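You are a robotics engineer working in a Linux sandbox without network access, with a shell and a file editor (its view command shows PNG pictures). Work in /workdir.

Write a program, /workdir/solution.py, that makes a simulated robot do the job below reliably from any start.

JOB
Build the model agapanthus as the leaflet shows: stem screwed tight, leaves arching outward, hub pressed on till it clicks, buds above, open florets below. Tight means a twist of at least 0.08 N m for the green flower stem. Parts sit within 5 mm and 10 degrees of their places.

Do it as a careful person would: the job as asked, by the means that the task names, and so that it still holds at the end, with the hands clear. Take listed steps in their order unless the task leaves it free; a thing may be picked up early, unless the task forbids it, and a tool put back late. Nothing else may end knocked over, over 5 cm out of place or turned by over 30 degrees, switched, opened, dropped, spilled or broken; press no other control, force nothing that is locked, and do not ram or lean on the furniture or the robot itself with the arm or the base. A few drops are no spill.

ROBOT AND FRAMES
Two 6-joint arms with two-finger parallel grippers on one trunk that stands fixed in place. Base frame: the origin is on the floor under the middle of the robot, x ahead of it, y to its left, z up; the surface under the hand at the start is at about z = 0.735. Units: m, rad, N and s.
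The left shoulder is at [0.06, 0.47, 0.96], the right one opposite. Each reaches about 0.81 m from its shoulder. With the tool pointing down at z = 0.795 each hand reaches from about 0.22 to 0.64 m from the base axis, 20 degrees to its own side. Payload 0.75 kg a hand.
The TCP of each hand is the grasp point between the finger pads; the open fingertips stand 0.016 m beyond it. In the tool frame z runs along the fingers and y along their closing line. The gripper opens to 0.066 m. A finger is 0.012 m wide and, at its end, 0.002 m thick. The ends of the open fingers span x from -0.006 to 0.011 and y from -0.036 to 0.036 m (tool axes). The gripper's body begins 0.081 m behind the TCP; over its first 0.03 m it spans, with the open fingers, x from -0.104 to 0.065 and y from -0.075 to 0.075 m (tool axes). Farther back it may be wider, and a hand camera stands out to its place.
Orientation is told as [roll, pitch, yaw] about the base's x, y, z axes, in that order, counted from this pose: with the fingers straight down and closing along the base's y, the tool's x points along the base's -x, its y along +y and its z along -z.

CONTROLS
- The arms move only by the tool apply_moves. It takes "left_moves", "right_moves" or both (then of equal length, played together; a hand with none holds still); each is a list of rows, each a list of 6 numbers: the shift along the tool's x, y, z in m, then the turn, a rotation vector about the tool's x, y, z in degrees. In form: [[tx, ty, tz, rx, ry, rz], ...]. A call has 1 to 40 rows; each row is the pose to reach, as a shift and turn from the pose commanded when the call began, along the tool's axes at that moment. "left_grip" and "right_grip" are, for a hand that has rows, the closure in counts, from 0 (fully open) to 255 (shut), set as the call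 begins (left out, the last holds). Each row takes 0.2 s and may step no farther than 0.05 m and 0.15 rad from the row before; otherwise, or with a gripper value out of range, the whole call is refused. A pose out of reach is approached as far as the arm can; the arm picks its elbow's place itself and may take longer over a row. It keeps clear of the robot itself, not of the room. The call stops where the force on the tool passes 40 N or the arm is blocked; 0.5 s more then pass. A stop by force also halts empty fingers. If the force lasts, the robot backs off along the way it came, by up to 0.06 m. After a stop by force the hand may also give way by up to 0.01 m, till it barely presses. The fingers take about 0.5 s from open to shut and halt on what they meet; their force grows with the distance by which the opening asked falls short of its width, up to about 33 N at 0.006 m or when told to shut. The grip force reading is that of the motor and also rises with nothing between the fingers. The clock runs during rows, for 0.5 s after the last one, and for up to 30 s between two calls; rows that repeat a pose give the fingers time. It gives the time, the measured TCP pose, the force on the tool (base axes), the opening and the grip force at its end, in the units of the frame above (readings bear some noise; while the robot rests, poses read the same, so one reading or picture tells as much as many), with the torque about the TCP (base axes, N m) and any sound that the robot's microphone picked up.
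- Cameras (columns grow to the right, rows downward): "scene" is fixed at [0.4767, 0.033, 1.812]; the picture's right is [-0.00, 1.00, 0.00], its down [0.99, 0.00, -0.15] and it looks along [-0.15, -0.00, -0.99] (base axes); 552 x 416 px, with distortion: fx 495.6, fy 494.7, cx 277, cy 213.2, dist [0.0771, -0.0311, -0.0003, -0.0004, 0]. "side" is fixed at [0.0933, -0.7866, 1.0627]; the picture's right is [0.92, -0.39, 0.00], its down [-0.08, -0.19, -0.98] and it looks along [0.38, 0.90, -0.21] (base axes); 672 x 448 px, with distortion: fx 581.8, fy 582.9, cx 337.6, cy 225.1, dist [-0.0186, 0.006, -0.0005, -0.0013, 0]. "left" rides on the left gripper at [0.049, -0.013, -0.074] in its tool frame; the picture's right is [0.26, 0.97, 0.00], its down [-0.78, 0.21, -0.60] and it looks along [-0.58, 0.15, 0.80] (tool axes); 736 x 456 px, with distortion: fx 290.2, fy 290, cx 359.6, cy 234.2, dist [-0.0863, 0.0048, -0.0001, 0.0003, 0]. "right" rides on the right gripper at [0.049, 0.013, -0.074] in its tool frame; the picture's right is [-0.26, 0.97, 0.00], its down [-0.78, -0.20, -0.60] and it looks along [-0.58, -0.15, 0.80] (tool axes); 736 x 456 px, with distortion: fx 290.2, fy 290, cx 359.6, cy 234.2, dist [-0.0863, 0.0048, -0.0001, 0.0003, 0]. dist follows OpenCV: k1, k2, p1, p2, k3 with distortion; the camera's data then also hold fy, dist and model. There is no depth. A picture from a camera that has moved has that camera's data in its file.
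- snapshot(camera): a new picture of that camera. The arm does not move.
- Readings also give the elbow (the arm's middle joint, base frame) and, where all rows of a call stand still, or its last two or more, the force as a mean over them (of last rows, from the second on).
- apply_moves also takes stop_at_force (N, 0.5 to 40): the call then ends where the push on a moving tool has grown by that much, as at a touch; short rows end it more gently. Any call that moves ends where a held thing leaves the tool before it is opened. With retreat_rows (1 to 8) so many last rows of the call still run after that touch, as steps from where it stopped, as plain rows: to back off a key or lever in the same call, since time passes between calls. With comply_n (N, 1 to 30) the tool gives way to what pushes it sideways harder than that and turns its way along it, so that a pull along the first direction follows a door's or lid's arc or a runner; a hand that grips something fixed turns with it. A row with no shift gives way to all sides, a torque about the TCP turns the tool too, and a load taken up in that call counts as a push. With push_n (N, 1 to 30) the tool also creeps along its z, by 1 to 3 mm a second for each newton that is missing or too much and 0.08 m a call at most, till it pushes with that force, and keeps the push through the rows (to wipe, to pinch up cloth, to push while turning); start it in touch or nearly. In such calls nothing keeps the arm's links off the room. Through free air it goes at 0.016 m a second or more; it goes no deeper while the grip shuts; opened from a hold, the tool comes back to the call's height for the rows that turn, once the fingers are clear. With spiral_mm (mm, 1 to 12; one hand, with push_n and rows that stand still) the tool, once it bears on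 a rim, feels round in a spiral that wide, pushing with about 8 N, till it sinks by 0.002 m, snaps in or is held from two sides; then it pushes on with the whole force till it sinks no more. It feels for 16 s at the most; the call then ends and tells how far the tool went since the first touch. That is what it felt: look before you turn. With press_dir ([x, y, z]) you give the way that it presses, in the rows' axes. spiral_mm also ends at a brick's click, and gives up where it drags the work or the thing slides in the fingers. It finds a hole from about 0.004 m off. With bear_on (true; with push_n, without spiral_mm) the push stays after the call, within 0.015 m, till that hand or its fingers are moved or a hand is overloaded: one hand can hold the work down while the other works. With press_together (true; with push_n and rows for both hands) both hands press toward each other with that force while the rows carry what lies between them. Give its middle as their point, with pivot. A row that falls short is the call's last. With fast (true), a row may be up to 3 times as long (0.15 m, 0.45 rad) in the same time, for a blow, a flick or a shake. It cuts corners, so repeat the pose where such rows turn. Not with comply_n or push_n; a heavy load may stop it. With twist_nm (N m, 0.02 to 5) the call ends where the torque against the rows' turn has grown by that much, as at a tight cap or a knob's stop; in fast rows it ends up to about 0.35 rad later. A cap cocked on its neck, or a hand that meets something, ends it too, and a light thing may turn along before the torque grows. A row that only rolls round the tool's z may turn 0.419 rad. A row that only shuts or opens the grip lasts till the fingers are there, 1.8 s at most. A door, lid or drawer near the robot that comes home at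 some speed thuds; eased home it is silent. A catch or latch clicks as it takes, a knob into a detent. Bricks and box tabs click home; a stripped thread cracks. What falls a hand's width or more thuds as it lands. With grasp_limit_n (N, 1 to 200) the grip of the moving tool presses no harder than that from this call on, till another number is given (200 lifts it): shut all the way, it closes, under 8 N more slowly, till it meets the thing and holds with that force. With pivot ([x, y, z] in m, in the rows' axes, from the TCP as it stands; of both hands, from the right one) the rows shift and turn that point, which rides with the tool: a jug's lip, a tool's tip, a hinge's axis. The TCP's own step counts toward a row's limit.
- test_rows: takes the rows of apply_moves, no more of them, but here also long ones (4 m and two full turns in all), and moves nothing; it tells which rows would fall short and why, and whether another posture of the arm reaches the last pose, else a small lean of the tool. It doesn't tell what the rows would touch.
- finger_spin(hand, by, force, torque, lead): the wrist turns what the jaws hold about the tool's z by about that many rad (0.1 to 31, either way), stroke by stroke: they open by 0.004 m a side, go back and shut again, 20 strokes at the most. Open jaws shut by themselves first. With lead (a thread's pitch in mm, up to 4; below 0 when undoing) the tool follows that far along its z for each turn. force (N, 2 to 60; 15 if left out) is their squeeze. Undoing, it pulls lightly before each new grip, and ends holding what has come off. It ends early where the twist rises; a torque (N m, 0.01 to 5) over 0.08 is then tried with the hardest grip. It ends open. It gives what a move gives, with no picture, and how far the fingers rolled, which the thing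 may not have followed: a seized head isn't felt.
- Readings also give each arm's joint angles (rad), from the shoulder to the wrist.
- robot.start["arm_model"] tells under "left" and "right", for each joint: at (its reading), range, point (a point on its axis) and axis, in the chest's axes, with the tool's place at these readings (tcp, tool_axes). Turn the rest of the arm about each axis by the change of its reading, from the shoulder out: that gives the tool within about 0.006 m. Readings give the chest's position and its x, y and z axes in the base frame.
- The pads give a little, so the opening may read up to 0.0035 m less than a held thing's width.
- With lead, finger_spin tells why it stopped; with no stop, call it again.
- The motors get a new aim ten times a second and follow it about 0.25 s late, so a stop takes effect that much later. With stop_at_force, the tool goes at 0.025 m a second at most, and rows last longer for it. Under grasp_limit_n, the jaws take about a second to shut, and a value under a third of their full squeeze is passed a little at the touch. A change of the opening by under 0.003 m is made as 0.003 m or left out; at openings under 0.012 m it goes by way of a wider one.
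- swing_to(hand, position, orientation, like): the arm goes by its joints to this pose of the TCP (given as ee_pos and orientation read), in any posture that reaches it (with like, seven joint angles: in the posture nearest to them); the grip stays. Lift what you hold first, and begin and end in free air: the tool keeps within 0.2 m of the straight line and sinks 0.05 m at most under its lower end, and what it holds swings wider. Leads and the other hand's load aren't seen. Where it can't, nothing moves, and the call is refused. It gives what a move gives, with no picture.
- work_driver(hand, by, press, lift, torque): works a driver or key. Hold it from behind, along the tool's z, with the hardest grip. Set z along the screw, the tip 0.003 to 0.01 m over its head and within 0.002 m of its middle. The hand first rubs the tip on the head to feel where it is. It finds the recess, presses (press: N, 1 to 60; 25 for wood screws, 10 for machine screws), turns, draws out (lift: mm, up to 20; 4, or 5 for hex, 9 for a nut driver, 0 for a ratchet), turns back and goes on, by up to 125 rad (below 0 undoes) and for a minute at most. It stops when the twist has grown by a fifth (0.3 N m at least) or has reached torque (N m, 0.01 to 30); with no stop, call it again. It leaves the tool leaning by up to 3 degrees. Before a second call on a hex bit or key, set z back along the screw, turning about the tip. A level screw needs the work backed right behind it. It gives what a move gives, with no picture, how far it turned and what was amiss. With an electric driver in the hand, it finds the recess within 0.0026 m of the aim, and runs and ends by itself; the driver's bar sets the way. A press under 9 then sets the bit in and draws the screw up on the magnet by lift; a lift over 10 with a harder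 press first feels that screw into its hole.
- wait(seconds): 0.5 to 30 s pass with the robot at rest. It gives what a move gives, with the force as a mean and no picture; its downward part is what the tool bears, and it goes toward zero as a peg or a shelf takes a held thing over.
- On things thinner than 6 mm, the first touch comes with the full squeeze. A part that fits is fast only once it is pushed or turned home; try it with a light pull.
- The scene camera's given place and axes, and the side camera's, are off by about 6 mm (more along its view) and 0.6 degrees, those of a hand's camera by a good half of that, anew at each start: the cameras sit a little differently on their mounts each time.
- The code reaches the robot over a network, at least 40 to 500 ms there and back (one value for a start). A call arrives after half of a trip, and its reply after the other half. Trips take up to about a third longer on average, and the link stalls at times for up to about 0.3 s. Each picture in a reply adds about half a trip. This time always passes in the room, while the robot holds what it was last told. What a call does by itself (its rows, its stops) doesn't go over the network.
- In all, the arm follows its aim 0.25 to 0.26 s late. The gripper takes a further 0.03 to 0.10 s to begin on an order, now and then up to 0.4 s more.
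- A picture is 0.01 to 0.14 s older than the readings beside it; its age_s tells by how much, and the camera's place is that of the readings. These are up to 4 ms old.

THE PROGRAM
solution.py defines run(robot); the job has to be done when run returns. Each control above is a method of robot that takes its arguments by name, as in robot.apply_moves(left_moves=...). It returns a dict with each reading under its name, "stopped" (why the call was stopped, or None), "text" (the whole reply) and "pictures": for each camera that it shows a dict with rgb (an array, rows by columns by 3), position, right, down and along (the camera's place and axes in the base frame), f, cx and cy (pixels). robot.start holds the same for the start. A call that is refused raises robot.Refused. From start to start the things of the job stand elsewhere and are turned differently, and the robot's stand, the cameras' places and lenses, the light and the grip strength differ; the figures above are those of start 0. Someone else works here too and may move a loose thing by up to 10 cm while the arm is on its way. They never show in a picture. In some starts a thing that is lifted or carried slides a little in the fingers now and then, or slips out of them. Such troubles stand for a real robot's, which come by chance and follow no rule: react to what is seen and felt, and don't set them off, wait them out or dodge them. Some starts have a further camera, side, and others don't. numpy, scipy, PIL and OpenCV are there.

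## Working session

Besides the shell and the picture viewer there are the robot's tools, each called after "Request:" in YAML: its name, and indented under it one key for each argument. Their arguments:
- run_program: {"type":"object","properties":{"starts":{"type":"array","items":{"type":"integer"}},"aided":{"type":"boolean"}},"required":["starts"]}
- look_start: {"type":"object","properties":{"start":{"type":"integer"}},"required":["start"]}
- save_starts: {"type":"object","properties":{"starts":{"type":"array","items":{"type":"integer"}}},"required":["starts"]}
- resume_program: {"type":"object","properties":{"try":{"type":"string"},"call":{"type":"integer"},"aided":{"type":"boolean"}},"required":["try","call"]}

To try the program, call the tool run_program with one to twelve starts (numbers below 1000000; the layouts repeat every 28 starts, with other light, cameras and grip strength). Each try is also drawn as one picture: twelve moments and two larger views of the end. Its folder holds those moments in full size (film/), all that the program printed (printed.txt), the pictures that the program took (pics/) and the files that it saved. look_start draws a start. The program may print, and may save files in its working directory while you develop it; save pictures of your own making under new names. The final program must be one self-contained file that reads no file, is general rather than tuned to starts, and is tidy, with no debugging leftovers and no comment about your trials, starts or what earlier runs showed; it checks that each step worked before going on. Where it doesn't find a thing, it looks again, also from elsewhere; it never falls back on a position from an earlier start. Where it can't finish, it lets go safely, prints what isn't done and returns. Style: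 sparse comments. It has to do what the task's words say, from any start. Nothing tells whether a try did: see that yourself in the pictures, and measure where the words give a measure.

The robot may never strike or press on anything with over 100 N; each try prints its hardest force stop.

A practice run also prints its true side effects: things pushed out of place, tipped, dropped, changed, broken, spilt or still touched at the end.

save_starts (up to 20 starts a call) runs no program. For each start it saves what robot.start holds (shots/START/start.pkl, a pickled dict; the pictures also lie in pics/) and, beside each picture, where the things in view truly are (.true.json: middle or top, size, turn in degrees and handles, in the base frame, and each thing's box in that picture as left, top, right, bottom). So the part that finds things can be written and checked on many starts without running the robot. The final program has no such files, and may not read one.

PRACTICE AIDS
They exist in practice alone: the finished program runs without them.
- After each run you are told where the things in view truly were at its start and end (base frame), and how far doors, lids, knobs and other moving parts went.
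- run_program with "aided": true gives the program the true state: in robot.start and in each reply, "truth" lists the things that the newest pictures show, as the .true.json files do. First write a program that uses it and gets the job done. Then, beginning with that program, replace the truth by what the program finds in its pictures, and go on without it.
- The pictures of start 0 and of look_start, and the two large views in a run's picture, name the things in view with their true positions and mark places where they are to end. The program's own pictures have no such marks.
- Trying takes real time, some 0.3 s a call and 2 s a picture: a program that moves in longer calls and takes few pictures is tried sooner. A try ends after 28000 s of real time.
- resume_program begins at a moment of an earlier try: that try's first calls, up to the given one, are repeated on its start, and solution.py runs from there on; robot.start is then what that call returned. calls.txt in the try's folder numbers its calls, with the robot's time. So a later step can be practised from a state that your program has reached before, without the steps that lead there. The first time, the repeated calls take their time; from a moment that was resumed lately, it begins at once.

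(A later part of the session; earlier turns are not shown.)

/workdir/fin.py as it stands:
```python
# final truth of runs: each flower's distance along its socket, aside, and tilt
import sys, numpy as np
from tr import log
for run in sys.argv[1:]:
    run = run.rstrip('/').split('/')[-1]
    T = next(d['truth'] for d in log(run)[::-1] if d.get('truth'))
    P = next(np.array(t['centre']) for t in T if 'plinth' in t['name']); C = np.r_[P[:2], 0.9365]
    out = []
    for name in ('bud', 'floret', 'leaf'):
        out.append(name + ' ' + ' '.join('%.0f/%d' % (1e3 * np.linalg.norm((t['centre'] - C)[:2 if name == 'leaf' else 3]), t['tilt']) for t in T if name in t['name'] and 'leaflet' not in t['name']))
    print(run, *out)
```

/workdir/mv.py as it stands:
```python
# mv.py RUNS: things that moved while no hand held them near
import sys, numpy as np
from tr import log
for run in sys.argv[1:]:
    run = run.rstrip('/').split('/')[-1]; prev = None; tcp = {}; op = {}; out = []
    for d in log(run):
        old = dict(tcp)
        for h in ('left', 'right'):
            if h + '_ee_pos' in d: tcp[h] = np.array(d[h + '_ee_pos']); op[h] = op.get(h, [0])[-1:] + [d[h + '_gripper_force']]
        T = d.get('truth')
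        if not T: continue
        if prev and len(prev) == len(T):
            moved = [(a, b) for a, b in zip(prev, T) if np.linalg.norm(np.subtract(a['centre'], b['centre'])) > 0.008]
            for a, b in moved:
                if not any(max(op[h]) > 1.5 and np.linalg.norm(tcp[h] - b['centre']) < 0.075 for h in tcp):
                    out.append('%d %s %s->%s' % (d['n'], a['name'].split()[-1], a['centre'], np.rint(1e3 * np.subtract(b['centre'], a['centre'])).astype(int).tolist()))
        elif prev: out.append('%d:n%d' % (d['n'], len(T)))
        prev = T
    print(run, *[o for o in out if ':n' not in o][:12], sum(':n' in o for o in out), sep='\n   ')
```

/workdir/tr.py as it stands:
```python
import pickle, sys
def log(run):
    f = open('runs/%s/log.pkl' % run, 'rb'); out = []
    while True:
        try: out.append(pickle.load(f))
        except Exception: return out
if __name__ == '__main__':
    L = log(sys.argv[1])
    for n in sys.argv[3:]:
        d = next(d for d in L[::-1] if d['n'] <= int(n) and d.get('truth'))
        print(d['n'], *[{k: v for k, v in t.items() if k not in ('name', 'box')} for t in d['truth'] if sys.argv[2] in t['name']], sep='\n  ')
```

Request:
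run_program:
  starts: [46,51,61,62,63,64,65,66,68,69,71,72]
  aided: true

```text
start 46: the program ran to its end; ended at 1899 s after 1158 calls; force stops 0; side effects: none; picture: runs/042_start46/film.png
truly, at the start (base frame, m): stone plinth middle [0.462, 0.037, 0.761], turned -81.0 degrees; strap leaf middle [0.375, -0.252, 0.786], turned -90.0 degrees; strap leaf middle [0.425, -0.252, 0.786], turned -90.0 degrees; strap leaf middle [0.475, -0.252, 0.786], turned -90.0 degrees; strap leaf middle [0.525, -0.252, 0.786], turned -90.0 degrees; purple bud middle [0.38, 0.448, 0.778], turned -90.0 degrees; purple bud middle [0.38, 0.383, 0.778], turned -90.0 degrees; purple bud middle [0.38, 0.318, 0.778], turned -90.0 degrees; purple bud middle [0.38, 0.253, 0.778], turned -90.0 degrees; purple bud middle [0.45, 0.448, 0.778], turned -90.0 degrees; purple bud middle [0.45, 0.382, 0.778], turned -90.0 degrees; open blue floret middle [0.316, 0.456, 0.745], turned -164.0 degrees; open blue floret middle [0.456, -0.057, 0.745], turned 28.0 degrees; open blue floret middle [0.532, 0.15, 0.745], turned -117.0 degrees; open blue floret middle [0.353, 0.043, 0.745], turned -133.0 degrees; open blue floret middle [0.576, 0.163, 0.745], turned -12.0 degrees
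truly, at the end (base frame, m): stone plinth middle [0.35, 0.092, 0.761], turned -88.0 degrees; strap leaf middle [0.419, 0.094, 0.804], turned 2.0 degrees; strap leaf middle [0.353, 0.023, 0.804], turned -88.0 degrees; strap leaf middle [0.349, 0.161, 0.804], turned 92.0 degrees; strap leaf middle [0.281, 0.09, 0.804], turned -178.0 degrees; purple bud middle [0.32, 0.093, 0.979], turned -149.0 degrees; purple bud middle [0.34, 0.121, 0.979], turned -136.0 degrees; purple bud middle [0.354, 0.093, 0.989], turned -29.0 degrees; purple bud middle [0.341, 0.063, 0.979], turned -77.0 degrees; purple bud middle [0.376, 0.075, 0.979], turned -16.0 degrees; purple bud middle [0.375, 0.11, 0.979], turned -49.0 degrees; open blue floret middle [0.397, 0.094, 0.958], turned -47.0 degrees; open blue floret middle [0.365, 0.048, 0.958], turned 79.0 degrees; open blue floret middle [0.312, 0.118, 0.959], turned -60.0 degrees; open blue floret middle [0.365, 0.136, 0.958], turned 44.0 degrees; open blue floret middle [0.314, 0.064, 0.958], turned 32.0 degrees
The agapanthus is built.

start 51: the program ran to its end; ended at 1598 s after 1093 calls; force stops 0; side effects: none; picture: runs/042_start51/film.png
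truly, at the start (base frame, m): stone plinth middle [0.521, 0.055, 0.761], turned -93.0 degrees; strap leaf middle [0.42, -0.232, 0.786], turned -92.0 degrees; strap leaf middle [0.47, -0.233, 0.786], turned -92.0 degrees; strap leaf middle [0.52, -0.235, 0.786], turned -92.0 degrees; strap leaf middle [0.57, -0.236, 0.786], turned -92.0 degrees; purple bud middle [0.43, 0.448, 0.778], turned -90.0 degrees; purple bud middle [0.43, 0.383, 0.778], turned -90.0 degrees; purple bud middle [0.43, 0.318, 0.778], turned -90.0 degrees; purple bud middle [0.43, 0.253, 0.778], turned -90.0 degrees; purple bud middle [0.5, 0.448, 0.778], turned -90.0 degrees; purple bud middle [0.5, 0.383, 0.778], turned -90.0 degrees; open blue floret middle [0.53, 0.155, 0.745], turned 110.0 degrees; open blue floret middle [0.399, 0.195, 0.745], turned -35.0 degrees; open blue floret middle [0.395, 0.532, 0.743], turned -42.0 degrees; open blue floret middle [0.676, 0.395, 0.745], turned -12.0 degrees; open blue floret middle [0.366, 0.374, 0.745], turned -15.0 degrees
truly, at the end (base frame, m): stone plinth middle [0.397, 0.08, 0.761], turned -105.0 degrees; strap leaf middle [0.464, 0.062, 0.804], turned -15.0 degrees; strap leaf middle [0.416, 0.147, 0.804], turned 75.0 degrees; strap leaf middle [0.379, 0.013, 0.804], turned -105.0 degrees; strap leaf middle [0.33, 0.099, 0.804], turned 165.0 degrees; purple bud middle [0.377, 0.103, 0.979], turned -145.0 degrees; purple bud middle [0.368, 0.07, 0.979], turned -131.0 degrees; purple bud middle [0.396, 0.05, 0.98], turned 5.0 degrees; purple bud middle [0.413, 0.106, 0.979], turned -108.0 degrees; purple bud middle [0.396, 0.076, 0.989], turned -105.0 degrees; purple bud middle [0.425, 0.07, 0.979], turned -30.0 degrees; open blue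 floret middle [0.44, 0.097, 0.958], turned -29.0 degrees; open blue floret middle [0.352, 0.092, 0.958], turned -7.0 degrees; open blue floret middle [0.426, 0.044, 0.958], turned 51.0 degrees; open blue floret middle [0.371, 0.041, 0.958], turned 19.0 degrees; open blue floret middle [0.395, 0.126, 0.958], turned 25.0 degrees
The agapanthus is built.

start 61: the program ran to its end; ended at 1644 s after 1218 calls; force stops 0; side effects: none; picture: runs/042_start61/film.png
truly, at the start (base frame, m): stone plinth middle [0.454, -0.05, 0.761], turned -56.0 degrees; strap leaf middle [0.375, -0.352, 0.786], turned -90.0 degrees; strap leaf middle [0.425, -0.352, 0.786], turned -90.0 degrees; strap leaf middle [0.475, -0.352, 0.786], turned -90.0 degrees; strap leaf middle [0.525, -0.352, 0.786], turned -90.0 degrees; purple bud middle [0.38, 0.348, 0.778], turned -90.0 degrees; purple bud middle [0.38, 0.283, 0.778], turned -90.0 degrees; purple bud middle [0.38, 0.218, 0.778], turned -90.0 degrees; purple bud middle [0.38, 0.153, 0.778], turned -90.0 degrees; purple bud middle [0.45, 0.348, 0.778], turned -90.0 degrees; purple bud middle [0.45, 0.283, 0.778], turned -90.0 degrees; open blue floret middle [0.311, 0.088, 0.745], turned 19.0 degrees; open blue floret middle [0.637, 0.286, 0.745], turned 6.0 degrees; open blue floret middle [0.339, 0.352, 0.745], turned -154.0 degrees; open blue floret middle [0.66, 0.333, 0.745], turned 140.0 degrees; open blue floret middle [0.303, 0.22, 0.745], turned 9.0 degrees
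truly, at the end (base frame, m): stone plinth middle [0.374, -0.061, 0.761], turned -63.0 degrees; strap leaf middle [0.435, -0.029, 0.804], turned 27.0 degrees; strap leaf middle [0.405, -0.122, 0.804], turned -63.0 degrees; strap leaf middle [0.343, 0.001, 0.804], turned 117.0 degrees; strap leaf middle [0.312, -0.092, 0.804], turned -153.0 degrees; purple bud middle [0.401, -0.074, 0.979], turned -50.0 degrees; purple bud middle [0.361, -0.033, 0.979], turned -119.0 degrees; purple bud middle [0.395, -0.039, 0.979], turned -49.0 degrees; purple bud middle [0.344, -0.066, 0.979], turned -156.0 degrees; purple bud middle [0.372, -0.09, 0.98], turned -44.0 degrees; purple bud middle [0.373, -0.058, 0.989], turned -10.0 degrees; open blue floret middle [0.381, -0.015, 0.958], turned 31.0 degrees; open blue floret middle [0.341, -0.093, 0.958], turned 24.0 degrees; open blue floret middle [0.333, -0.039, 0.958], turned 50.0 degrees; open blue floret middle [0.395, -0.102, 0.958], turned -14.0 degrees; open blue floret middle [0.42, -0.053, 0.958], turned -41.0 degrees
The agapanthus is built.

start 62: the program ran to its end; ended at 1776 s after 1206 calls; force stops 0; side effects: none; picture: runs/042_start62/film.png
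truly, at the start (base frame, m): stone plinth middle [0.546, 0.035, 0.761], turned -107.0 degrees; strap leaf middle [0.425, -0.252, 0.786], turned -90.0 degrees; strap leaf middle [0.475, -0.252, 0.786], turned -90.0 degrees; strap leaf middle [0.525, -0.252, 0.786], turned -90.0 degrees; strap leaf middle [0.575, -0.252, 0.786], turned -90.0 degrees; purple bud middle [0.43, 0.448, 0.778], turned -90.0 degrees; purple bud middle [0.43, 0.383, 0.778], turned -90.0 degrees; purple bud middle [0.43, 0.318, 0.778], turned -90.0 degrees; purple bud middle [0.43, 0.253, 0.778], turned -90.0 degrees; purple bud middle [0.5, 0.448, 0.778], turned -90.0 degrees; purple bud middle [0.5, 0.383, 0.778], turned -90.0 degrees; open blue floret middle [0.654, 0.306, 0.745], turned 153.0 degrees; open blue floret middle [0.47, 0.149, 0.745], turned 81.0 degrees; open blue floret middle [0.362, 0.358, 0.745], turned 170.0 degrees; open blue floret middle [0.631, 0.457, 0.745], turned 111.0 degrees; open blue floret middle [0.392, 0.069, 0.745], turned -153.0 degrees
truly, at the end (base frame, m): stone plinth middle [0.405, 0.092, 0.761], turned -125.0 degrees; strap leaf middle [0.462, 0.052, 0.804], turned -35.0 degrees; strap leaf middle [0.445, 0.149, 0.804], turned 55.0 degrees; strap leaf middle [0.349, 0.131, 0.804], turned 145.0 degrees; strap leaf middle [0.366, 0.035, 0.804], turned -125.0 degrees; purple bud middle [0.423, 0.116, 0.979], turned -108.0 degrees; purple bud middle [0.405, 0.062, 0.979], turned 118.0 degrees; purple bud middle [0.378, 0.08, 0.98], turned -148.0 degrees; purple bud middle [0.386, 0.114, 0.98], turned -117.0 degrees; purple bud middle [0.433, 0.08, 0.98], turned 147.0 degrees; purple bud middle [0.406, 0.095, 0.989], turned -169.0 degrees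; open blue floret middle [0.362, 0.108, 0.959], turned 18.0 degrees; open blue floret middle [0.407, 0.138, 0.958], turned 60.0 degrees; open blue floret middle [0.45, 0.104, 0.959], turned -28.0 degrees; open blue floret middle [0.432, 0.054, 0.958], turned 175.0 degrees; open blue floret middle [0.377, 0.055, 0.959], turned 87.0 degrees
The agapanthus is built.

start 63: the program ran to its end; ended at 1545 s after 1088 calls; force stops 0; side effects: none; picture: runs/042_start63/film.png
truly, at the start (base frame, m): stone plinth middle [0.496, -0.018, 0.761], turned -86.0 degrees; strap leaf middle [0.377, -0.335, 0.786], turned -96.0 degrees; strap leaf middle [0.426, -0.34, 0.786], turned -96.0 degrees; strap leaf middle [0.476, -0.345, 0.786], turned -96.0 degrees; strap leaf middle [0.526, -0.35, 0.786], turned -96.0 degrees; purple bud middle [0.38, 0.348, 0.778], turned -90.0 degrees; purple bud middle [0.38, 0.283, 0.778], turned -90.0 degrees; purple bud middle [0.38, 0.218, 0.778], turned -90.0 degrees; purple bud middle [0.38, 0.153, 0.778], turned -90.0 degrees; purple bud middle [0.45, 0.348, 0.778], turned -90.0 degrees; purple bud middle [0.45, 0.283, 0.778], turned -90.0 degrees; open blue floret middle [0.659, 0.356, 0.745], turned -31.0 degrees; open blue floret middle [0.512, 0.418, 0.745], turned 70.0 degrees; open blue floret middle [0.497, 0.113, 0.76], turned 5.0 degrees; open blue floret middle [0.336, 0.311, 0.745], turned -29.0 degrees; open blue floret middle [0.373, 0.025, 0.745], turned -141.0 degrees
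truly, at the end (base frame, m): stone plinth middle [0.35, -0.058, 0.761], turned -88.0 degrees; strap leaf middle [0.348, 0.011, 0.804], turned 92.0 degrees; strap leaf middle [0.281, -0.061, 0.804], turned -178.0 degrees; strap leaf middle [0.42, -0.056, 0.804], turned 2.0 degrees; strap leaf middle [0.353, -0.127, 0.804], turned -88.0 degrees; purple bud middle [0.342, -0.029, 0.98], turned -125.0 degrees; purple bud middle [0.321, -0.061, 0.98], turned -163.0 degrees; purple bud middle [0.345, -0.087, 0.98], turned -168.0 degrees; purple bud middle [0.373, -0.038, 0.979], turned -86.0 degrees; purple bud middle [0.376, -0.073, 0.979], turned -19.0 degrees; purple bud middle [0.35, -0.054, 0.989], turned 125.0 degrees; open blue floret middle [0.314, -0.03, 0.959], turned -62.0 degrees; open blue floret middle [0.397, -0.056, 0.958], turned -28.0 degrees; open blue floret middle [0.363, -0.013, 0.958], turned 0.0 degrees; open blue floret middle [0.314, -0.086, 0.958], turned 8.0 degrees; open blue floret middle [0.367, -0.101, 0.958], turned -8.0 degrees
The agapanthus is built.

start 64: the program ran to its end; ended at 1500 s after 1054 calls; force stops 0; side effects: none; picture: runs/042_start64/film.png
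truly, at the start (base frame, m): stone plinth middle [0.482, -0.021, 0.761], turned -76.0 degrees; strap leaf middle [0.375, -0.352, 0.786], turned -90.0 degrees; strap leaf middle [0.425, -0.352, 0.786], turned -90.0 degrees; strap leaf middle [0.475, -0.352, 0.786], turned -90.0 degrees; strap leaf middle [0.525, -0.352, 0.786], turned -90.0 degrees; purple bud middle [0.38, 0.348, 0.778], turned -90.0 degrees; purple bud middle [0.38, 0.283, 0.778], turned -90.0 degrees; purple bud middle [0.38, 0.218, 0.778], turned -90.0 degrees; purple bud middle [0.38, 0.153, 0.778], turned -90.0 degrees; purple bud middle [0.45, 0.348, 0.778], turned -90.0 degrees; purple bud middle [0.45, 0.283, 0.778], turned -90.0 degrees; open blue floret middle [0.385, 0.049, 0.745], turned -68.0 degrees; open blue floret middle [0.669, 0.271, 0.745], turned -143.0 degrees; open blue floret middle [0.353, 0.427, 0.745], turned 108.0 degrees; open blue floret middle [0.328, 0.28, 0.745], turned -135.0 degrees; open blue floret middle [0.55, 0.46, 0.737], turned 7.0 degrees
truly, at the end (base frame, m): stone plinth middle [0.384, -0.094, 0.761], turned -81.0 degrees; strap leaf middle [0.453, -0.084, 0.804], turned 9.0 degrees; strap leaf middle [0.395, -0.163, 0.804], turned -81.0 degrees; strap leaf middle [0.374, -0.026, 0.804], turned 99.0 degrees; strap leaf middle [0.316, -0.105, 0.804], turned -171.0 degrees; purple bud middle [0.406, -0.116, 0.979], turned 40.0 degrees; purple bud middle [0.38, -0.064, 0.979], turned -108.0 degrees; purple bud middle [0.355, -0.089, 0.98], turned -175.0 degrees; purple bud middle [0.388, -0.094, 0.989], turned 122.0 degrees; purple bud middle [0.371, -0.122, 0.979], turned -32.0 degrees; purple bud middle [0.412, -0.081, 0.979], turned 141.0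 degrees; open blue floret middle [0.43, -0.102, 0.958], turned -61.0 degrees; open blue floret middle [0.353, -0.061, 0.958], turned 43.0 degrees; open blue floret middle [0.406, -0.054, 0.958], turned 26.0 degrees; open blue floret middle [0.391, -0.14, 0.958], turned -15.0 degrees; open blue floret middle [0.343, -0.115, 0.959], turned 75.0 degrees
The agapanthus is built.

start 65: the program ran to its end; ended at 1705 s after 1168 calls; force stops 0; side effects: none; picture: runs/042_start65/film.png
truly, at the start (base frame, m): stone plinth middle [0.48, -0.003, 0.761], turned -77.0 degrees; strap leaf middle [0.375, -0.302, 0.786], turned -90.0 degrees; strap leaf middle [0.425, -0.302, 0.786], turned -90.0 degrees; strap leaf middle [0.475, -0.302, 0.786], turned -90.0 degrees; strap leaf middle [0.525, -0.302, 0.786], turned -90.0 degrees; purple bud middle [0.38, 0.398, 0.778], turned -90.0 degrees; purple bud middle [0.38, 0.333, 0.778], turned -90.0 degrees; purple bud middle [0.38, 0.268, 0.778], turned -90.0 degrees; purple bud middle [0.38, 0.203, 0.778], turned -90.0 degrees; purple bud middle [0.45, 0.398, 0.778], turned -90.0 degrees; purple bud middle [0.45, 0.333, 0.778], turned -90.0 degrees; open blue floret middle [0.58, 0.434, 0.745], turned 111.0 degrees; open blue floret middle [0.369, 0.073, 0.745], turned -62.0 degrees; open blue floret middle [0.273, 0.455, 0.741], turned 93.0 degrees; open blue floret middle [0.698, 0.33, 0.745], turned -36.0 degrees; open blue floret middle [0.326, 0.334, 0.745], turned -26.0 degrees
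truly, at the end (base frame, m): stone plinth middle [0.377, -0.077, 0.761], turned -83.0 degrees; strap leaf middle [0.446, -0.069, 0.804], turned 7.0 degrees; strap leaf middle [0.369, -0.008, 0.804], turned 97.0 degrees; strap leaf middle [0.309, -0.085, 0.804], turned -173.0 degrees; strap leaf middle [0.386, -0.145, 0.804], turned -83.0 degrees; purple bud middle [0.405, -0.085, 0.98], turned -78.0 degrees; purple bud middle [0.379, -0.107, 0.979], turned 42.0 degrees; purple bud middle [0.35, -0.087, 0.98], turned -31.0 degrees; purple bud middle [0.375, -0.074, 0.989], turned 19.0 degrees; purple bud middle [0.356, -0.055, 0.98], turned -149.0 degrees; purple bud middle [0.392, -0.051, 0.979], turned -59.0 degrees; open blue floret middle [0.42, -0.057, 0.958], turned -6.0 degrees; open blue floret middle [0.357, -0.118, 0.959], turned -7.0 degrees; open blue floret middle [0.372, -0.031, 0.958], turned 147.0 degrees; open blue floret middle [0.332, -0.066, 0.959], turned -40.0 degrees; open blue floret middle [0.409, -0.111, 0.958], turned 9.0 degrees
The agapanthus is built.

start 66: the program ran to its end; ended at 1629 s after 1090 calls; force stops 0; side effects: none; picture: runs/042_start66/film.png
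truly, at the start (base frame, m): stone plinth middle [0.444, 0.013, 0.761], turned -91.0 degrees; strap leaf middle [0.325, -0.308, 0.786], turned -84.0 degrees; strap leaf middle [0.375, -0.303, 0.786], turned -84.0 degrees; strap leaf middle [0.425, -0.298, 0.786], turned -84.0 degrees; strap leaf middle [0.475, -0.293, 0.786], turned -84.0 degrees; purple bud middle [0.33, 0.398, 0.778], turned -90.0 degrees; purple bud middle [0.33, 0.333, 0.778], turned -90.0 degrees; purple bud middle [0.33, 0.268, 0.778], turned -90.0 degrees; purple bud middle [0.33, 0.203, 0.778], turned -90.0 degrees; purple bud middle [0.4, 0.398, 0.778], turned -90.0 degrees; purple bud middle [0.4, 0.333, 0.778], turned -90.0 degrees; open blue floret middle [0.234, 0.227, 0.745], turned -7.0 degrees; open blue floret middle [0.373, 0.149, 0.745], turned -59.0 degrees; open blue floret middle [0.299, 0.503, 0.737], turned 76.0 degrees; open blue floret middle [0.505, 0.205, 0.745], turned 15.0 degrees; open blue floret middle [0.615, 0.344, 0.745], turned -99.0 degrees
truly, at the end (base frame, m): stone plinth middle [0.336, -0.074, 0.761], turned -105.0 degrees; strap leaf middle [0.269, -0.057, 0.804], turned 165.0 degrees; strap leaf middle [0.318, -0.141, 0.804], turned -105.0 degrees; strap leaf middle [0.403, -0.091, 0.804], turned -15.0 degrees; strap leaf middle [0.353, -0.007, 0.804], turned 75.0 degrees; purple bud middle [0.322, -0.047, 0.98], turned -131.0 degrees; purple bud middle [0.305, -0.077, 0.979], turned 155.0 degrees; purple bud middle [0.329, -0.104, 0.979], turned 162.0 degrees; purple bud middle [0.337, -0.077, 0.989], turned 161.0 degrees; purple bud middle [0.362, -0.087, 0.98], turned -94.0 degrees; purple bud middle [0.359, -0.055, 0.979], turned -155.0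 degrees; open blue floret middle [0.353, -0.117, 0.958], turned 160.0 degrees; open blue floret middle [0.382, -0.07, 0.958], turned -45.0 degrees; open blue floret middle [0.3, -0.104, 0.958], turned 130.0 degrees; open blue floret middle [0.296, -0.05, 0.958], turned -125.0 degrees; open blue floret middle [0.346, -0.029, 0.958], turned -1.0 degrees
The agapanthus is built.

start 68: the program ran to its end; ended at 1507 s after 1175 calls; force stops 0; side effects: none; picture: runs/042_start68/film.png
truly, at the start (base frame, m): stone plinth middle [0.453, 0.122, 0.761], turned -90.0 degrees; strap leaf middle [0.375, -0.202, 0.786], turned -90.0 degrees; strap leaf middle [0.425, -0.202, 0.786], turned -90.0 degrees; strap leaf middle [0.475, -0.202, 0.786], turned -90.0 degrees; strap leaf middle [0.525, -0.202, 0.786], turned -90.0 degrees; purple bud middle [0.38, 0.498, 0.778], turned -90.0 degrees; purple bud middle [0.38, 0.433, 0.778], turned -90.0 degrees; purple bud middle [0.38, 0.368, 0.778], turned -90.0 degrees; purple bud middle [0.38, 0.303, 0.778], turned -90.0 degrees; purple bud middle [0.45, 0.498, 0.778], turned -90.0 degrees; purple bud middle [0.45, 0.432, 0.778], turned -90.0 degrees; open blue floret middle [0.363, 0.611, 0.736], turned -17.0 degrees; open blue floret middle [0.506, -0.012, 0.745], turned -95.0 degrees; open blue floret middle [0.393, 0.256, 0.745], turned 59.0 degrees; open blue floret middle [0.264, 0.363, 0.739], turned 95.0 degrees; open blue floret middle [0.555, 0.219, 0.745], turned -85.0 degrees
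truly, at the end (base frame, m): stone plinth middle [0.351, 0.097, 0.761], turned -91.0 degrees; strap leaf middle [0.42, 0.096, 0.804], turned -1.0 degrees; strap leaf middle [0.352, 0.166, 0.804], turned 89.0 degrees; strap leaf middle [0.282, 0.097, 0.804], turned 179.0 degrees; strap leaf middle [0.35, 0.028, 0.804], turned -91.0 degrees; purple bud middle [0.322, 0.088, 0.979], turned -148.0 degrees; purple bud middle [0.334, 0.122, 0.979], turned -141.0 degrees; purple bud middle [0.369, 0.122, 0.979], turned -112.0 degrees; purple bud middle [0.35, 0.067, 0.979], turned 3.0 degrees; purple bud middle [0.349, 0.095, 0.989], turned -109.0 degrees; purple bud middle [0.38, 0.088, 0.979], turned -3.0 degrees; open blue floret middle [0.395, 0.112, 0.958], turned -33.0 degrees; open blue floret middle [0.378, 0.059, 0.958], turned -144.0 degrees; open blue floret middle [0.324, 0.06, 0.958], turned 23.0 degrees; open blue floret middle [0.307, 0.112, 0.958], turned -97.0 degrees; open blue floret middle [0.351, 0.144, 0.958], turned 41.0 degrees
The agapanthus is built.

start 69: the program ran to its end; ended at 2478 s after 1445 calls; force stops 0; side effects: none; picture: runs/042_start69/film.png
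truly, at the start (base frame, m): stone plinth middle [0.496, 0.076, 0.761], turned -104.0 degrees; strap leaf middle [0.375, -0.252, 0.786], turned -90.0 degrees; strap leaf middle [0.425, -0.252, 0.786], turned -90.0 degrees; strap leaf middle [0.475, -0.252, 0.786], turned -90.0 degrees; strap leaf middle [0.525, -0.252, 0.786], turned -90.0 degrees; purple bud middle [0.38, 0.448, 0.778], turned -90.0 degrees; purple bud middle [0.38, 0.383, 0.778], turned -90.0 degrees; purple bud middle [0.38, 0.318, 0.778], turned -90.0 degrees; purple bud middle [0.38, 0.253, 0.778], turned -90.0 degrees; purple bud middle [0.45, 0.448, 0.778], turned -90.0 degrees; purple bud middle [0.45, 0.382, 0.778], turned -90.0 degrees; open blue floret middle [0.347, 0.139, 0.745], turned -41.0 degrees; open blue floret middle [0.433, -0.089, 0.745], turned 141.0 degrees; open blue floret middle [0.44, 0.501, 0.745], turned -101.0 degrees; open blue floret middle [0.324, 0.285, 0.745], turned -136.0 degrees; open blue floret middle [0.668, 0.404, 0.745], turned 19.0 degrees
truly, at the end (base frame, m): stone plinth middle [0.384, 0.081, 0.761], turned -101.0 degrees; strap leaf middle [0.452, 0.069, 0.804], turned -11.0 degrees; strap leaf middle [0.397, 0.149, 0.804], turned 79.0 degrees; strap leaf middle [0.371, 0.013, 0.804], turned -101.0 degrees; strap leaf middle [0.316, 0.094, 0.804], turned 169.0 degrees; purple bud middle [0.363, 0.103, 0.979], turned -141.0 degrees; purple bud middle [0.387, 0.051, 0.979], turned 125.0 degrees; purple bud middle [0.357, 0.069, 0.979], turned -117.0 degrees; purple bud middle [0.399, 0.108, 0.979], turned -91.0 degrees; purple bud middle [0.414, 0.077, 0.979], turned 105.0 degrees; purple bud middle [0.381, 0.084, 0.989], turned -171.0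 degrees; open blue floret middle [0.361, 0.041, 0.958], turned 30.0 degrees; open blue floret middle [0.398, 0.071, 0.785], turned -173.0 degrees; open blue floret middle [0.426, 0.102, 0.958], turned 56.0 degrees; open blue floret middle [0.379, 0.128, 0.958], turned 24.0 degrees; open blue floret middle [0.339, 0.091, 0.958], turned 22.0 degrees
DEV STOP

start 71: the program ran to its end; ended at 1677 s after 1248 calls; force stops 0; side effects: none; picture: runs/042_start71/film.png
truly, at the start (base frame, m): stone plinth middle [0.449, 0.091, 0.761], turned -98.0 degrees; strap leaf middle [0.325, -0.202, 0.786], turned -90.0 degrees; strap leaf middle [0.375, -0.202, 0.786], turned -90.0 degrees; strap leaf middle [0.425, -0.202, 0.786], turned -90.0 degrees; strap leaf middle [0.475, -0.202, 0.786], turned -90.0 degrees; purple bud middle [0.33, 0.497, 0.778], turned -90.0 degrees; purple bud middle [0.33, 0.433, 0.778], turned -90.0 degrees; purple bud middle [0.33, 0.367, 0.778], turned -90.0 degrees; purple bud middle [0.33, 0.303, 0.778], turned -90.0 degrees; purple bud middle [0.4, 0.497, 0.778], turned -90.0 degrees; purple bud middle [0.4, 0.433, 0.778], turned -90.0 degrees; open blue floret middle [0.436, 0.561, 0.745], turned -93.0 degrees; open blue floret middle [0.343, 0.035, 0.745], turned -69.0 degrees; open blue floret middle [0.593, 0.468, 0.745], turned -42.0 degrees; open blue floret middle [0.55, 0.513, 0.745], turned 119.0 degrees; open blue floret middle [0.51, 0.243, 0.745], turned -79.0 degrees
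truly, at the end (base frame, m): stone plinth middle [0.317, 0.032, 0.761], turned -119.0 degrees; strap leaf middle [0.35, 0.093, 0.804], turned 61.0 degrees; strap leaf middle [0.256, 0.065, 0.804], turned 151.0 degrees; strap leaf middle [0.284, -0.028, 0.804], turned -119.0 degrees; strap leaf middle [0.378, -0.002, 0.804], turned -29.0 degrees; purple bud middle [0.29, 0.046, 0.979], turned -153.0 degrees; purple bud middle [0.322, 0.062, 0.979], turned -130.0 degrees; purple bud middle [0.295, 0.014, 0.98], turned 157.0 degrees; purple bud middle [0.328, 0.004, 0.98], turned 144.0 degrees; purple bud middle [0.317, 0.029, 0.989], turned 175.0 degrees; purple bud middle [0.347, 0.035, 0.98], turned 159.0 degrees; open blue floret middle [0.296, 0.073, 0.958], turned -103.0 degrees; open blue floret middle [0.35, 0.064, 0.958], turned -40.0 degrees; open blue floret middle [0.311, -0.014, 0.959], turned 33.0 degrees; open blue floret middle [0.358, 0.011, 0.958], turned 3.0 degrees; open blue floret middle [0.271, 0.026, 0.958], turned 123.0 degrees
The agapanthus is built.

start 72: the program ran to its end; ended at 1682 s after 1061 calls; force stops 0; side effects: none; picture: runs/042_start72/film.png
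truly, at the start (base frame, m): stone plinth middle [0.523, 0.04, 0.761], turned -86.0 degrees; strap leaf middle [0.423, -0.269, 0.786], turned -101.0 degrees; strap leaf middle [0.472, -0.278, 0.786], turned -101.0 degrees; strap leaf middle [0.521, -0.288, 0.786], turned -101.0 degrees; strap leaf middle [0.57, -0.297, 0.786], turned -101.0 degrees; purple bud middle [0.43, 0.398, 0.778], turned -90.0 degrees; purple bud middle [0.43, 0.333, 0.778], turned -90.0 degrees; purple bud middle [0.43, 0.268, 0.778], turned -90.0 degrees; purple bud middle [0.43, 0.203, 0.778], turned -90.0 degrees; purple bud middle [0.5, 0.398, 0.778], turned -90.0 degrees; purple bud middle [0.5, 0.333, 0.778], turned -90.0 degrees; open blue floret middle [0.364, 0.376, 0.745], turned 174.0 degrees; open blue floret middle [0.379, 0.089, 0.745], turned -8.0 degrees; open blue floret middle [0.62, 0.316, 0.745], turned 43.0 degrees; open blue floret middle [0.479, 0.136, 0.745], turned 97.0 degrees; open blue floret middle [0.385, 0.182, 0.745], turned -34.0 degrees
truly, at the end (base frame, m): stone plinth middle [0.405, -0.06, 0.761], turned -92.0 degrees; strap leaf middle [0.474, -0.063, 0.804], turned -2.0 degrees; strap leaf middle [0.407, 0.009, 0.804], turned 88.0 degrees; strap leaf middle [0.335, -0.057, 0.804], turned 178.0 degrees; strap leaf middle [0.402, -0.129, 0.804], turned -92.0 degrees; purple bud middle [0.392, -0.086, 0.98], turned -26.0 degrees; purple bud middle [0.374, -0.06, 0.979], turned -96.0 degrees; purple bud middle [0.4, -0.032, 0.98], turned -142.0 degrees; purple bud middle [0.407, -0.061, 0.989], turned -31.0 degrees; purple bud middle [0.43, -0.046, 0.98], turned -34.0 degrees; purple bud middle [0.429, -0.076, 0.98], turned -53.0 degrees; open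 blue floret middle [0.416, -0.105, 0.958], turned -25.0 degrees; open blue floret middle [0.366, -0.086, 0.958], turned -3.0 degrees; open blue floret middle [0.451, -0.063, 0.958], turned 47.0 degrees; open blue floret middle [0.368, -0.031, 0.958], turned 8.0 degrees; open blue floret middle [0.421, -0.017, 0.958], turned 24.0 degrees
The agapanthus is built.
```

```bash
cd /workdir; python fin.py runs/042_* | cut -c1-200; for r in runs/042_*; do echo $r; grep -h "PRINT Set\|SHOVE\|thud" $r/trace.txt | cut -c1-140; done
```

```text
042_start46 bud 52/38 52/39 53/7 52/39 53/39 52/39 floret 52/69 51/69 51/67 51/68 50/68 leaf 69/4 69/4 69/4 69/4
042_start51 bud 52/38 52/38 53/37 52/38 53/7 52/38 floret 51/69 51/68 51/69 52/68 51/68 leaf 69/4 70/4 69/4 70/4
042_start61 bud 52/38 53/38 52/38 52/39 52/37 53/6 floret 51/69 51/68 51/69 51/68 51/69 leaf 69/4 68/4 69/4 69/4
042_start62 bud 52/38 52/38 53/37 52/37 53/37 53/7 floret 51/66 51/68 52/66 51/69 52/67 leaf 70/4 70/4 68/4 69/4
042_start63 bud 53/37 52/37 53/37 52/38 52/38 53/7 floret 51/67 52/69 52/69 50/69 51/68 leaf 69/4 69/4 70/4 69/4
042_start64 bud 53/39 52/39 53/37 53/6 53/39 53/39 floret 51/69 50/68 50/68 51/68 51/67 leaf 70/4 70/4 69/4 69/4
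042_start65 bud 52/36 52/37 52/37 53/7 53/38 52/38 floret 52/69 51/66 51/69 51/67 51/68 leaf 69/4 69/4 68/4 69/4
042_start66 bud 53/37 53/38 52/39 53/6 52/37 52/39 floret 51/68 51/69 52/69 51/68 51/69 leaf 69/4 69/4 69/4 69/4
042_start68 bud 52/39 52/39 52/38 52/38 53/6 52/39 floret 51/69 51/69 51/68 51/69 52/69 leaf 69/4 69/4 69/4 69/4
042_start69 bud 52/39 52/38 52/38 53/39 52/38 53/6 floret 51/69 152/78 52/69 52/69 51/67 leaf 69/4 69/4 69/4 69/4
042_start71 bud 52/39 52/38 52/36 53/37 53/5 53/37 floret 51/67 51/68 52/67 51/69 51/68 leaf 69/4 69/4 68/4 70/4
042_start72 bud 52/36 53/38 52/35 53/6 52/36 52/35 floret 51/69 52/69 51/69 52/69 51/68 leaf 69/4 69/4 70/4 69/4
runs/042_start46
[552 t956 w977 c55] PRINT Setback: the hub is not where it should be
runs/042_start51
runs/042_start61
[476 t642 w672 c46] PRINT Setback: the right arm stopped: stopped in row 10 (right hand): the held thing left the tool; the commanded pose i
[631 t870 w892 c62] PRINT Setback: no free way for the right arm
[637 t896 w918 c66] apply_moves {'heard': 'thud'}
runs/042_start62
runs/042_start63
runs/042_start64
runs/042_start65
runs/042_start66
[984 t1407 w1644 c104] SHOVE floret [495.5 244.4 735.2] z[ 0.22 -0.94  0.26] yaw 29
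[996 t1446 w1682 c112] PRINT Setback: no floret could be brought to its seat
runs/042_start68
runs/042_start69
[564 t984 w1036 c58] PRINT Setback: the leaf could not be got into a fitting hold
[708 t1248 w1324 c71] PRINT Setback: the leaf could not be got into a fitting hold
[1296 t2103 w2372 c135] apply_moves {'heard': 'thud'}
[1430 t2377 w2688 c164] SHOVE floret [403.  106.8 774.8] z[-0.08 -0.97  0.23] yaw 15
[1430 t2377 w2695 c171] PRINT Setback: no floret could be brought to its seat
[1431 t2387 w2702 c172] SHOVE floret [403.  106.8 774.8] z[-0.08 -0.97  0.23] yaw 15
[1431 t2387 w2712 c181] PRINT Setback: no floret could be brought to its seat
[1432 t2399 w2719 c182] SHOVE floret [403.  106.8 774.8] z[-0.08 -0.97  0.23] yaw 15
[1432 t2399 w2726 c189] PRINT Setback: no floret could be brought to its seat
[1433 t2408 w2733 c190] SHOVE floret [403.  106.8 774.8] z[-0.08 -0.97  0.23] yaw 15
[1433 t2408 w2739 c196] PRINT Setback: no floret could be brought to its seat
[1434 t2417 w2746 c197] SHOVE floret [403.  106.8 774.8] z[-0.08 -0.97  0.23] yaw 15
[1434 t2417 w2753 c204] PRINT Setback: no floret could be brought to its seat
[1435 t2427 w2760 c205] SHOVE floret [403.  106.8 774.8] z[-0.08 -0.97  0.23] yaw 15
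[1435 t2427 w2767 c213] PRINT Setback: no floret could be brought to its seat
[1443 t2456 w2793 c215] SHOVE floret [403.  106.8 774.8] z[-0.08 -0.97  0.23] yaw 15
[1443 t2456 w2800 c223] PRINT Setback: no floret could be brought to its seat
[1444 t2468 w2808 c224] SHOVE floret [403.  106.8 774.8] z[-0.08 -0.97  0.23] yaw 15
[1444 t2468 w2816 c231] PRINT Setback: no floret could be brought to its seat
[1445 t2478 w2823 c232] SHOVE floret [403.  106.8 774.8] z[-0.08 -0.97  0.23] yaw 15
[1445 t2478 w2829 c238] PRINT Setback: no floret could be brought to its seat
runs/042_start71
[1086 t1414 w1651 c104] PRINT Setback: the left arm stopped: row 10 (row 10: the arm would meet the robot's body; short by 0.029 m and 0.017
runs/042_start72
```

```bash
cd /workdir && seg() { awk -F'[][ ]' -v a=$2 -v b=$3 '$2>=a && $2<=b' runs/042_start$1/trace.txt | cut -c1-${4:-150}; }; seg 69 1235 1300 | grep -v "POINT" | tail -62; python mv.py 042_start69 | tail
```

```text
[1242 t2021 w2253 c127]   drive 3 [ 1.2 -0.9  1.3] [-1.8 -3.9  1.9] 0.0114 
[1244 t2021 w2256 c127] measure [0.84 0.81] floret [53.9  0.5 20.6] z[-0.99 -0.01 -0.17] yaw -134 in right hub [385.7  81.5 909.6] z[0. 0. 1.] yaw 25
[1244 t2021 w2256 c127] sight aside 0.2 over mouth -6.4 turn 0.2
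[1245 t2024 w2260 c127]   drive 3 [ 1.  -1.1  1.1] [-1.5 -3.5  2.4] 0.0114 
[1247 t2024 w2263 c128] measure [0.87 0.81] floret [53.3  0.5 20.8] z[-0.98 -0.02 -0.18] yaw -136 in right hub [385.9  81.2 909.8] z[0. 0. 1.] yaw 25
[1247 t2024 w2263 c128] sight aside 0.7 over mouth -9.7 turn 1.2
[1248 t2026 w2267 c128]   drive 3 [ 0.3  0.  -0.8] [ 1.4  0.8 -0.5] 0.0113 
[1250 t2026 w2270 c128] measure [0.84 0.78] floret [53.4  0.7 20.5] z[-0.98 -0.02 -0.18] yaw -135 in right hub [385.7  81.4 909.6] z[0. 0. 1.] yaw 25
[1250 t2026 w2270 c128] sight aside 0.5 over mouth -13.7 turn 0.3
[1252 t2031 w2278 c128]   drive 10 [ 0.3 -0.3 -1.4] [ 1.5  2.8 -1.8] 0.0393 
[1254 t2031 w2280 c128] CLOSEUPS [0.423 0.042 0.965] []
[1254 t2031 w2280 c128] confirm True 0.87 floret [393.8  73.2 944.1] z[ 0.61 -0.7   0.38] yaw -47
[1254 t2031 w2280 c128] HOLDS True floret [ 0.8 -0.2  6.2]
[1254 t2031 w2282 c130] TAKE floret [348.5 260.8 735.2] z[-0.68  0.69  0.26] yaw 44 left 5 0.7
[1255 t2038 w2286 c130] travel left [ 0.82  0.27  2.05 -0.22  1.07  1.93]
[1256 t2038 w2287 c130] measure [0.77] floret [349.9 259.9 735.2] z[-0.69  0.68  0.25] yaw 45
[1258 t2046 w2291 c130] travel left [0.48 0.32 2.15 0.2  0.82 2.7 ]
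[1259 t2046 w2292 c130] measure [0.84] floret [350.1 259.1 736.2] z[-0.68  0.7   0.23] yaw 44
[1260 t2048 w2293 c130]   drive 5 [1.9 0.2 0.2] [ 1.1 -0.8  2. ] 0.0211 
[1261 t2049 w2294 c130]   drive 1 [ 0.   0.8 -0.1] [ 1.9 -0.5 -0.3] 0.0211 
[1262 t2049 w2295 c130] measure [0.86] floret [350.4 259.  736.9] z[-0.68  0.7   0.22] yaw 44
[1263 t2052 w2296 c130]   drive 8 [ 1.3 -1.7  0.1] [ 1.3 -0.5  1.5] 0.0211 
[1264 t2053 w2297 c130]   drive 1 [-0.8  0.2 -0.1] [ 1.6 -1.6 -1.1] 0.0211 
[1265 t2054 w2298 c130] grip left 0.0111
[1266 t2057 w2301 c130]   drive 11 [ 0.8  0.  -0.9] [-0.4  0.1 -2.4] 0.0111 
[1267 t2057 w2302 c130] measure [0.93] floret [53.8 -0.4 19. ] z[-0.98  0.   -0.21] yaw -88 in left
[1267 t2057 w2302 c131] INSERT floret left 0.5
[1269 t2068 w2313 c131] travel right [ 1.48  0.63  1.03 -1.07  1.16 -0.85]
[1271 t2070 w2316 c131] measure [0.73] hub [385.   80.8 909.6] z[0. 0. 1.] yaw 25
[1273 t2085 w2332 c132] travel left [ 1.12  0.36  2.37 -2.25  1.52 -2.5 ]
[1275 t2085 w2335 c132] measure [0.77] floret [53.5 -0.  18.8] z[-0.99  0.01 -0.16] yaw -89 in left
[1275 t2085 w2335 c132] measure [0.77] floret [53.5  0.  18.8] z[-0.99  0.01 -0.16] yaw -89 in left
[1275 t2085 w2335 c132] measure [0.77] floret [53.5  0.  18.8] z[-0.99  0.01 -0.16] yaw -89 in left
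[1275 t2085 w2335 c132] measure [0.77] floret [53.5  0.  18.8] z[-0.99  0.01 -0.16] yaw -89 in left
[1275 t2085 w2335 c132] measure [0.77] floret [53.5  0.  18.8] z[-0.99  0.01 -0.16] yaw -89 in left
[1275 t2085 w2335 c132] measure [0.77] floret [53.5  0.  18.8] z[-0.99  0.01 -0.16] yaw -89 in left
[1275 t2085 w2335 c133] measure [0.77] floret [53.5  0.  18.8] z[-0.99  0.01 -0.16] yaw -89 in left
[1277 t2085 w2338 c133] measure [0.75 0.71] floret [53.5 -0.  18.7] z[-0.99  0.01 -0.16] yaw -89 in left hub [384.8  81.2 909.6] z[ 0. -0.  1.] yaw 25
[1277 t2085 w2338 c133] sight aside 4.9 over mouth 15.0 turn 3.6
[1278 t2089 w2341 c133]   drive 5 [ 0.8 -0.2  0.7] [-1.2  2.7  1.5] 0.0111 
[1280 t2089 w2343 c133] measure [0.75 0.72] floret [53.4 -0.  19. ] z[-0.99  0.01 -0.16] yaw -89 in left hub [385.3  81.5 909.5] z[ 0. -0.  1.] yaw 25
[1280 t2089 w2343 c133] sight aside 1.0 over mouth 7.0 turn 0.3
[1281 t2091 w2345 c134]   drive 2 [ 0.6 -0.2 -0.2] [-1.4  3.   1.3] 0.0111 
[1282 t2092 w2346 c134]   drive 1 [ 0.5 -0.4  0.2] [ 0.9 -1.   0. ] 0.0111 
[1283 t2093 w2347 c134]   drive 1 [0.2 0.  0.8] [-0.4 -0.1  0.1] 0.0111 
[1284 t2094 w2348 c134]   drive 1 [ 0.4 -1.3 -0.3] [ 0.6 -2.4 -0.4] 0.0111 
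[1285 t2095 w2349 c134]   drive 1 [ 0.4 -0.4  0.7] [-0.1 -1.6  0.1] 0.0111 
[1286 t2096 w2350 c134]   drive 1 [0.3 0.3 0.2] [ 0.  -0.8 -0.6] 0.0111 
[1288 t2096 w2353 c134] measure [0.77 0.74] floret [53.5 -0.  18.6] z[-0.99  0.01 -0.16] yaw -89 in left hub [385.6  81.5 909.1] z[0. 0. 1.] yaw 25
[1288 t2096 w2353 c134] sight aside 1.0 over mouth 2.5 turn 0.4
[1289 t2097 w2354 c134]   drive 1 [-0.4  0.2  0.1] [-0.5 -0.2 -0.9] 0.0111 
[1290 t2098 w2355 c134]   drive 1 [-0.2  0.1  0.1] [-0.9 -0.1 -0.5] 0.0111 
[1292 t2098 w2358 c135] measure [0.77 0.75] floret [53.4  0.1 18.8] z[-0.99  0.01 -0.16] yaw -89 in left hub [385.7  81.6 908.8] z[0. 0. 1.] yaw 25
[1292 t2098 w2358 c135] sight aside 0.2 over mouth 2.2 turn 0.3
[1293 t2101 w2361 c135]   drive 4 [ 0.3  0.3 -0.1] [-0.9  4.1  1.9] 0.0111 
[1295 t2101 w2366 c135] measure [0.77 0.78] floret [53.3  0.1 19. ] z[-0.99  0.01 -0.16] yaw -89 in left hub [385.9  81.4 908.8] z[0. 0. 1.] yaw 25
[1295 t2101 w2366 c135] sight aside 0.6 over mouth -3.4 turn 0.4
[1296 t2103 w2372 c135] apply_moves {'heard': 'thud'}
[1296 t2103 w2372 c135]   drive 3 [-0.1 -0.7 -0.7] [-1.   2.5  2. ] 0.0111 
[1298 t2103 w2375 c136] measure [0.75 0.7 ] floret [53.4  0.1 19.1] z[-0.99  0.01 -0.16] yaw -89 in left hub [385.7  81.8 908.9] z[0. 0. 1.] yaw 25
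[1298 t2103 w2375 c136] sight aside 0.4 over mouth -9.9 turn 0.3
[1299 t2106 w2379 c136]   drive 3 [0.5 0.3 0. ] [-2.   4.9  2.4] 0.0111 
042_start69
   712 leaf [0.352, -0.348, 0.76]->[84, -46, -20]
   1296 floret [0.415, 0.047, 0.958]->[-17, 24, -173]
   0
```

```bash
cd /workdir && seg() { awk -F'[][ ]' -v a=$2 -v b=$3 '$2>=a && $2<=b' runs/042_start$1/trace.txt | cut -c1-${4:-150}; }; seg 61 622 645 | grep -v "POINT"; echo; seg 69 380 710 | grep "TAKE\|PASS\|INSERT\|PRINT\|PUTD\|grip"
```

```text
[622 t859 w879 c60] measure [0.92] bud [374.1 151.  738.9] z[0.01 0.   1.  ] yaw 0
[623 t861 w880 c60]   drive 5 [0.4 0.6 2.1] [-1.5 -5.1  1.1] 0.0243 
[624 t862 w881 c60]   drive 1 [0.2 1.1 0.4] [ 2.1  2.3 -1.2] 0.0243 
[625 t863 w881 c60]   drive 1 [0.9 0.5 0.9] [1.9 2.9 0.9] 0.0243 
[626 t863 w882 c60]   drive 1 [ 0.3 -0.7 -0.2] [-0.9  1.4  0.2] 0.0243 
[627 t863 w882 c60] measure [0.94] bud [373.9 150.9 738.9] z[0.01 0.01 1.  ] yaw 0
[628 t866 w884 c60]   drive 8 [0.4 0.1 0.7] [-3.1 -5.7  2.1] 0.0243 
[629 t868 w885 c60] grip right 0.0125
[630 t870 w888 c60]   drive 11 [ 0.5  0.2 -0.7] [ 0.9  2.2 -3.7] 0.0125 
[631 t870 w889 c60] measure [0.89] bud [52.2  0.9 50.6] z[-0.75 -0.01 -0.66] yaw -128 in right
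[631 t870 w889 c60] INSERT bud right 0.1
[631 t870 w892 c62] PRINT Setback: no free way for the right arm
[632 t874 w895 c62] PUTDOWN right
[633 t881 w904 c64] travel left [-0.15 -0.35  1.75  0.    1.35  0.  ]
[634 t889 w913 c66] travel right [ 0.39  0.56  1.79  1.37  0.67 -2.  ]
[635 t892 w916 c66]   drive 13 [1.1 0.4 2.2] [-2.3 -0.5  2. ] 0.0125 
[637 t896 w918 c66] apply_moves {'heard': 'thud'}
[637 t896 w918 c66]   drive 10 [-1.6 -0.4 -2.5] [ 4.3  1.8 -2.4] 0.0295 
[637 t896 w918 c66] FORGET bud [ 480.9 -149.9  739.4] z[-0.01  0.    1.  ] yaw 39
[638 t900 w921 c66] travel right [-0.15 -0.35  1.75  0.    1.35  0.  ]
[640 t900 w922 c66] CLOSEUPS [ 0.48  -0.15   0.765] ['bud']
[641 t905 w925 c66] travel right [0.06 0.27 1.87 1.04 1.12 0.88]
[644 t910 w928 c66] travel right [ 0.81  0.43  1.19 -0.12  1.35  1.6 ]

[390 t695 w708 c43] TAKE leaf [ 477.4 -217.5  740. ] z[-0.  0.  1.] yaw -89 right 14 0.5
[398 t713 w718 c43] grip right 0.0181
[400 t716 w722 c43] INSERT leaf right 0.0
[440 t752 w772 c47] TAKE leaf [ 527.8 -217.5  739.7] z[-0.    0.01  1.  ] yaw -90 right 15 0.3
[447 t769 w782 c47] grip right 0.0178
[449 t772 w787 c47] PASS right 40 [0.41 0.03 0.91]
[460 t797 w816 c49] grip left 0.0014
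[464 t801 w823 c49] PASS left 26 [ 0.36 -0.12  0.93]
[478 t835 w860 c51] grip right 0.0014
[482 t839 w866 c52] PASS right 7 [0.48 0.01 0.95]
[493 t863 w894 c53] grip left 0.0014
[497 t867 w900 c53] PASS left 26 [ 0.45 -0.08  0.93]
[509 t893 w928 c54] grip right 0.0012
[513 t897 w935 c54] PASS right 7 [0.48 0.01 0.95]
[525 t920 w962 c55] grip left 0.0012
[529 t924 w968 c55] PASS left 26 [ 0.45 -0.08  0.93]
[544 t953 w998 c56] grip right 0.001
[548 t956 w1005 c57] PASS right 7 [0.48 0.01 0.95]
[560 t980 w1031 c57] grip left 0.0014
[564 t984 w1036 c58] PRINT Setback: the leaf could not be got into a fitting hold
[565 t986 w1038 c58] PUTDOWN left
[580 t1025 w1070 c61] TAKE leaf [479.9 211.9 742.3] z[ 0.85 -0.52  0.06] yaw -121 left 53 0.0
[590 t1045 w1084 c61] grip left 0.0016
[592 t1048 w1087 c61] PASS left 26 [ 0.45 -0.08  0.93]
[605 t1069 w1111 c62] grip right 0.0012
[609 t1073 w1118 c63] PASS right 7 [0.48 0.01 0.95]
[623 t1099 w1145 c63] grip left 0.0012
[627 t1103 w1152 c64] PASS left 26 [ 0.45 -0.08  0.93]
[639 t1129 w1179 c65] grip right 0.0013
[643 t1133 w1186 c65] PASS right 7 [0.48 0.01 0.95]
[655 t1156 w1212 c66] grip left 0.0012
[659 t1160 w1218 c67] PASS left 26 [ 0.45 -0.08  0.93]
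[671 t1186 w1247 c68] grip right 0.0014
[675 t1190 w1253 c68] PASS right 7 [0.48 0.01 0.95]
[688 t1215 w1281 c69] grip left 0.001
[692 t1218 w1288 c70] PASS left 26 [ 0.45 -0.08  0.93]
[704 t1245 w1317 c70] grip right 0.0014
[708 t1248 w1324 c71] PRINT Setback: the leaf could not be got into a fitting hold
[709 t1251 w1327 c71] PUTDOWN right
```

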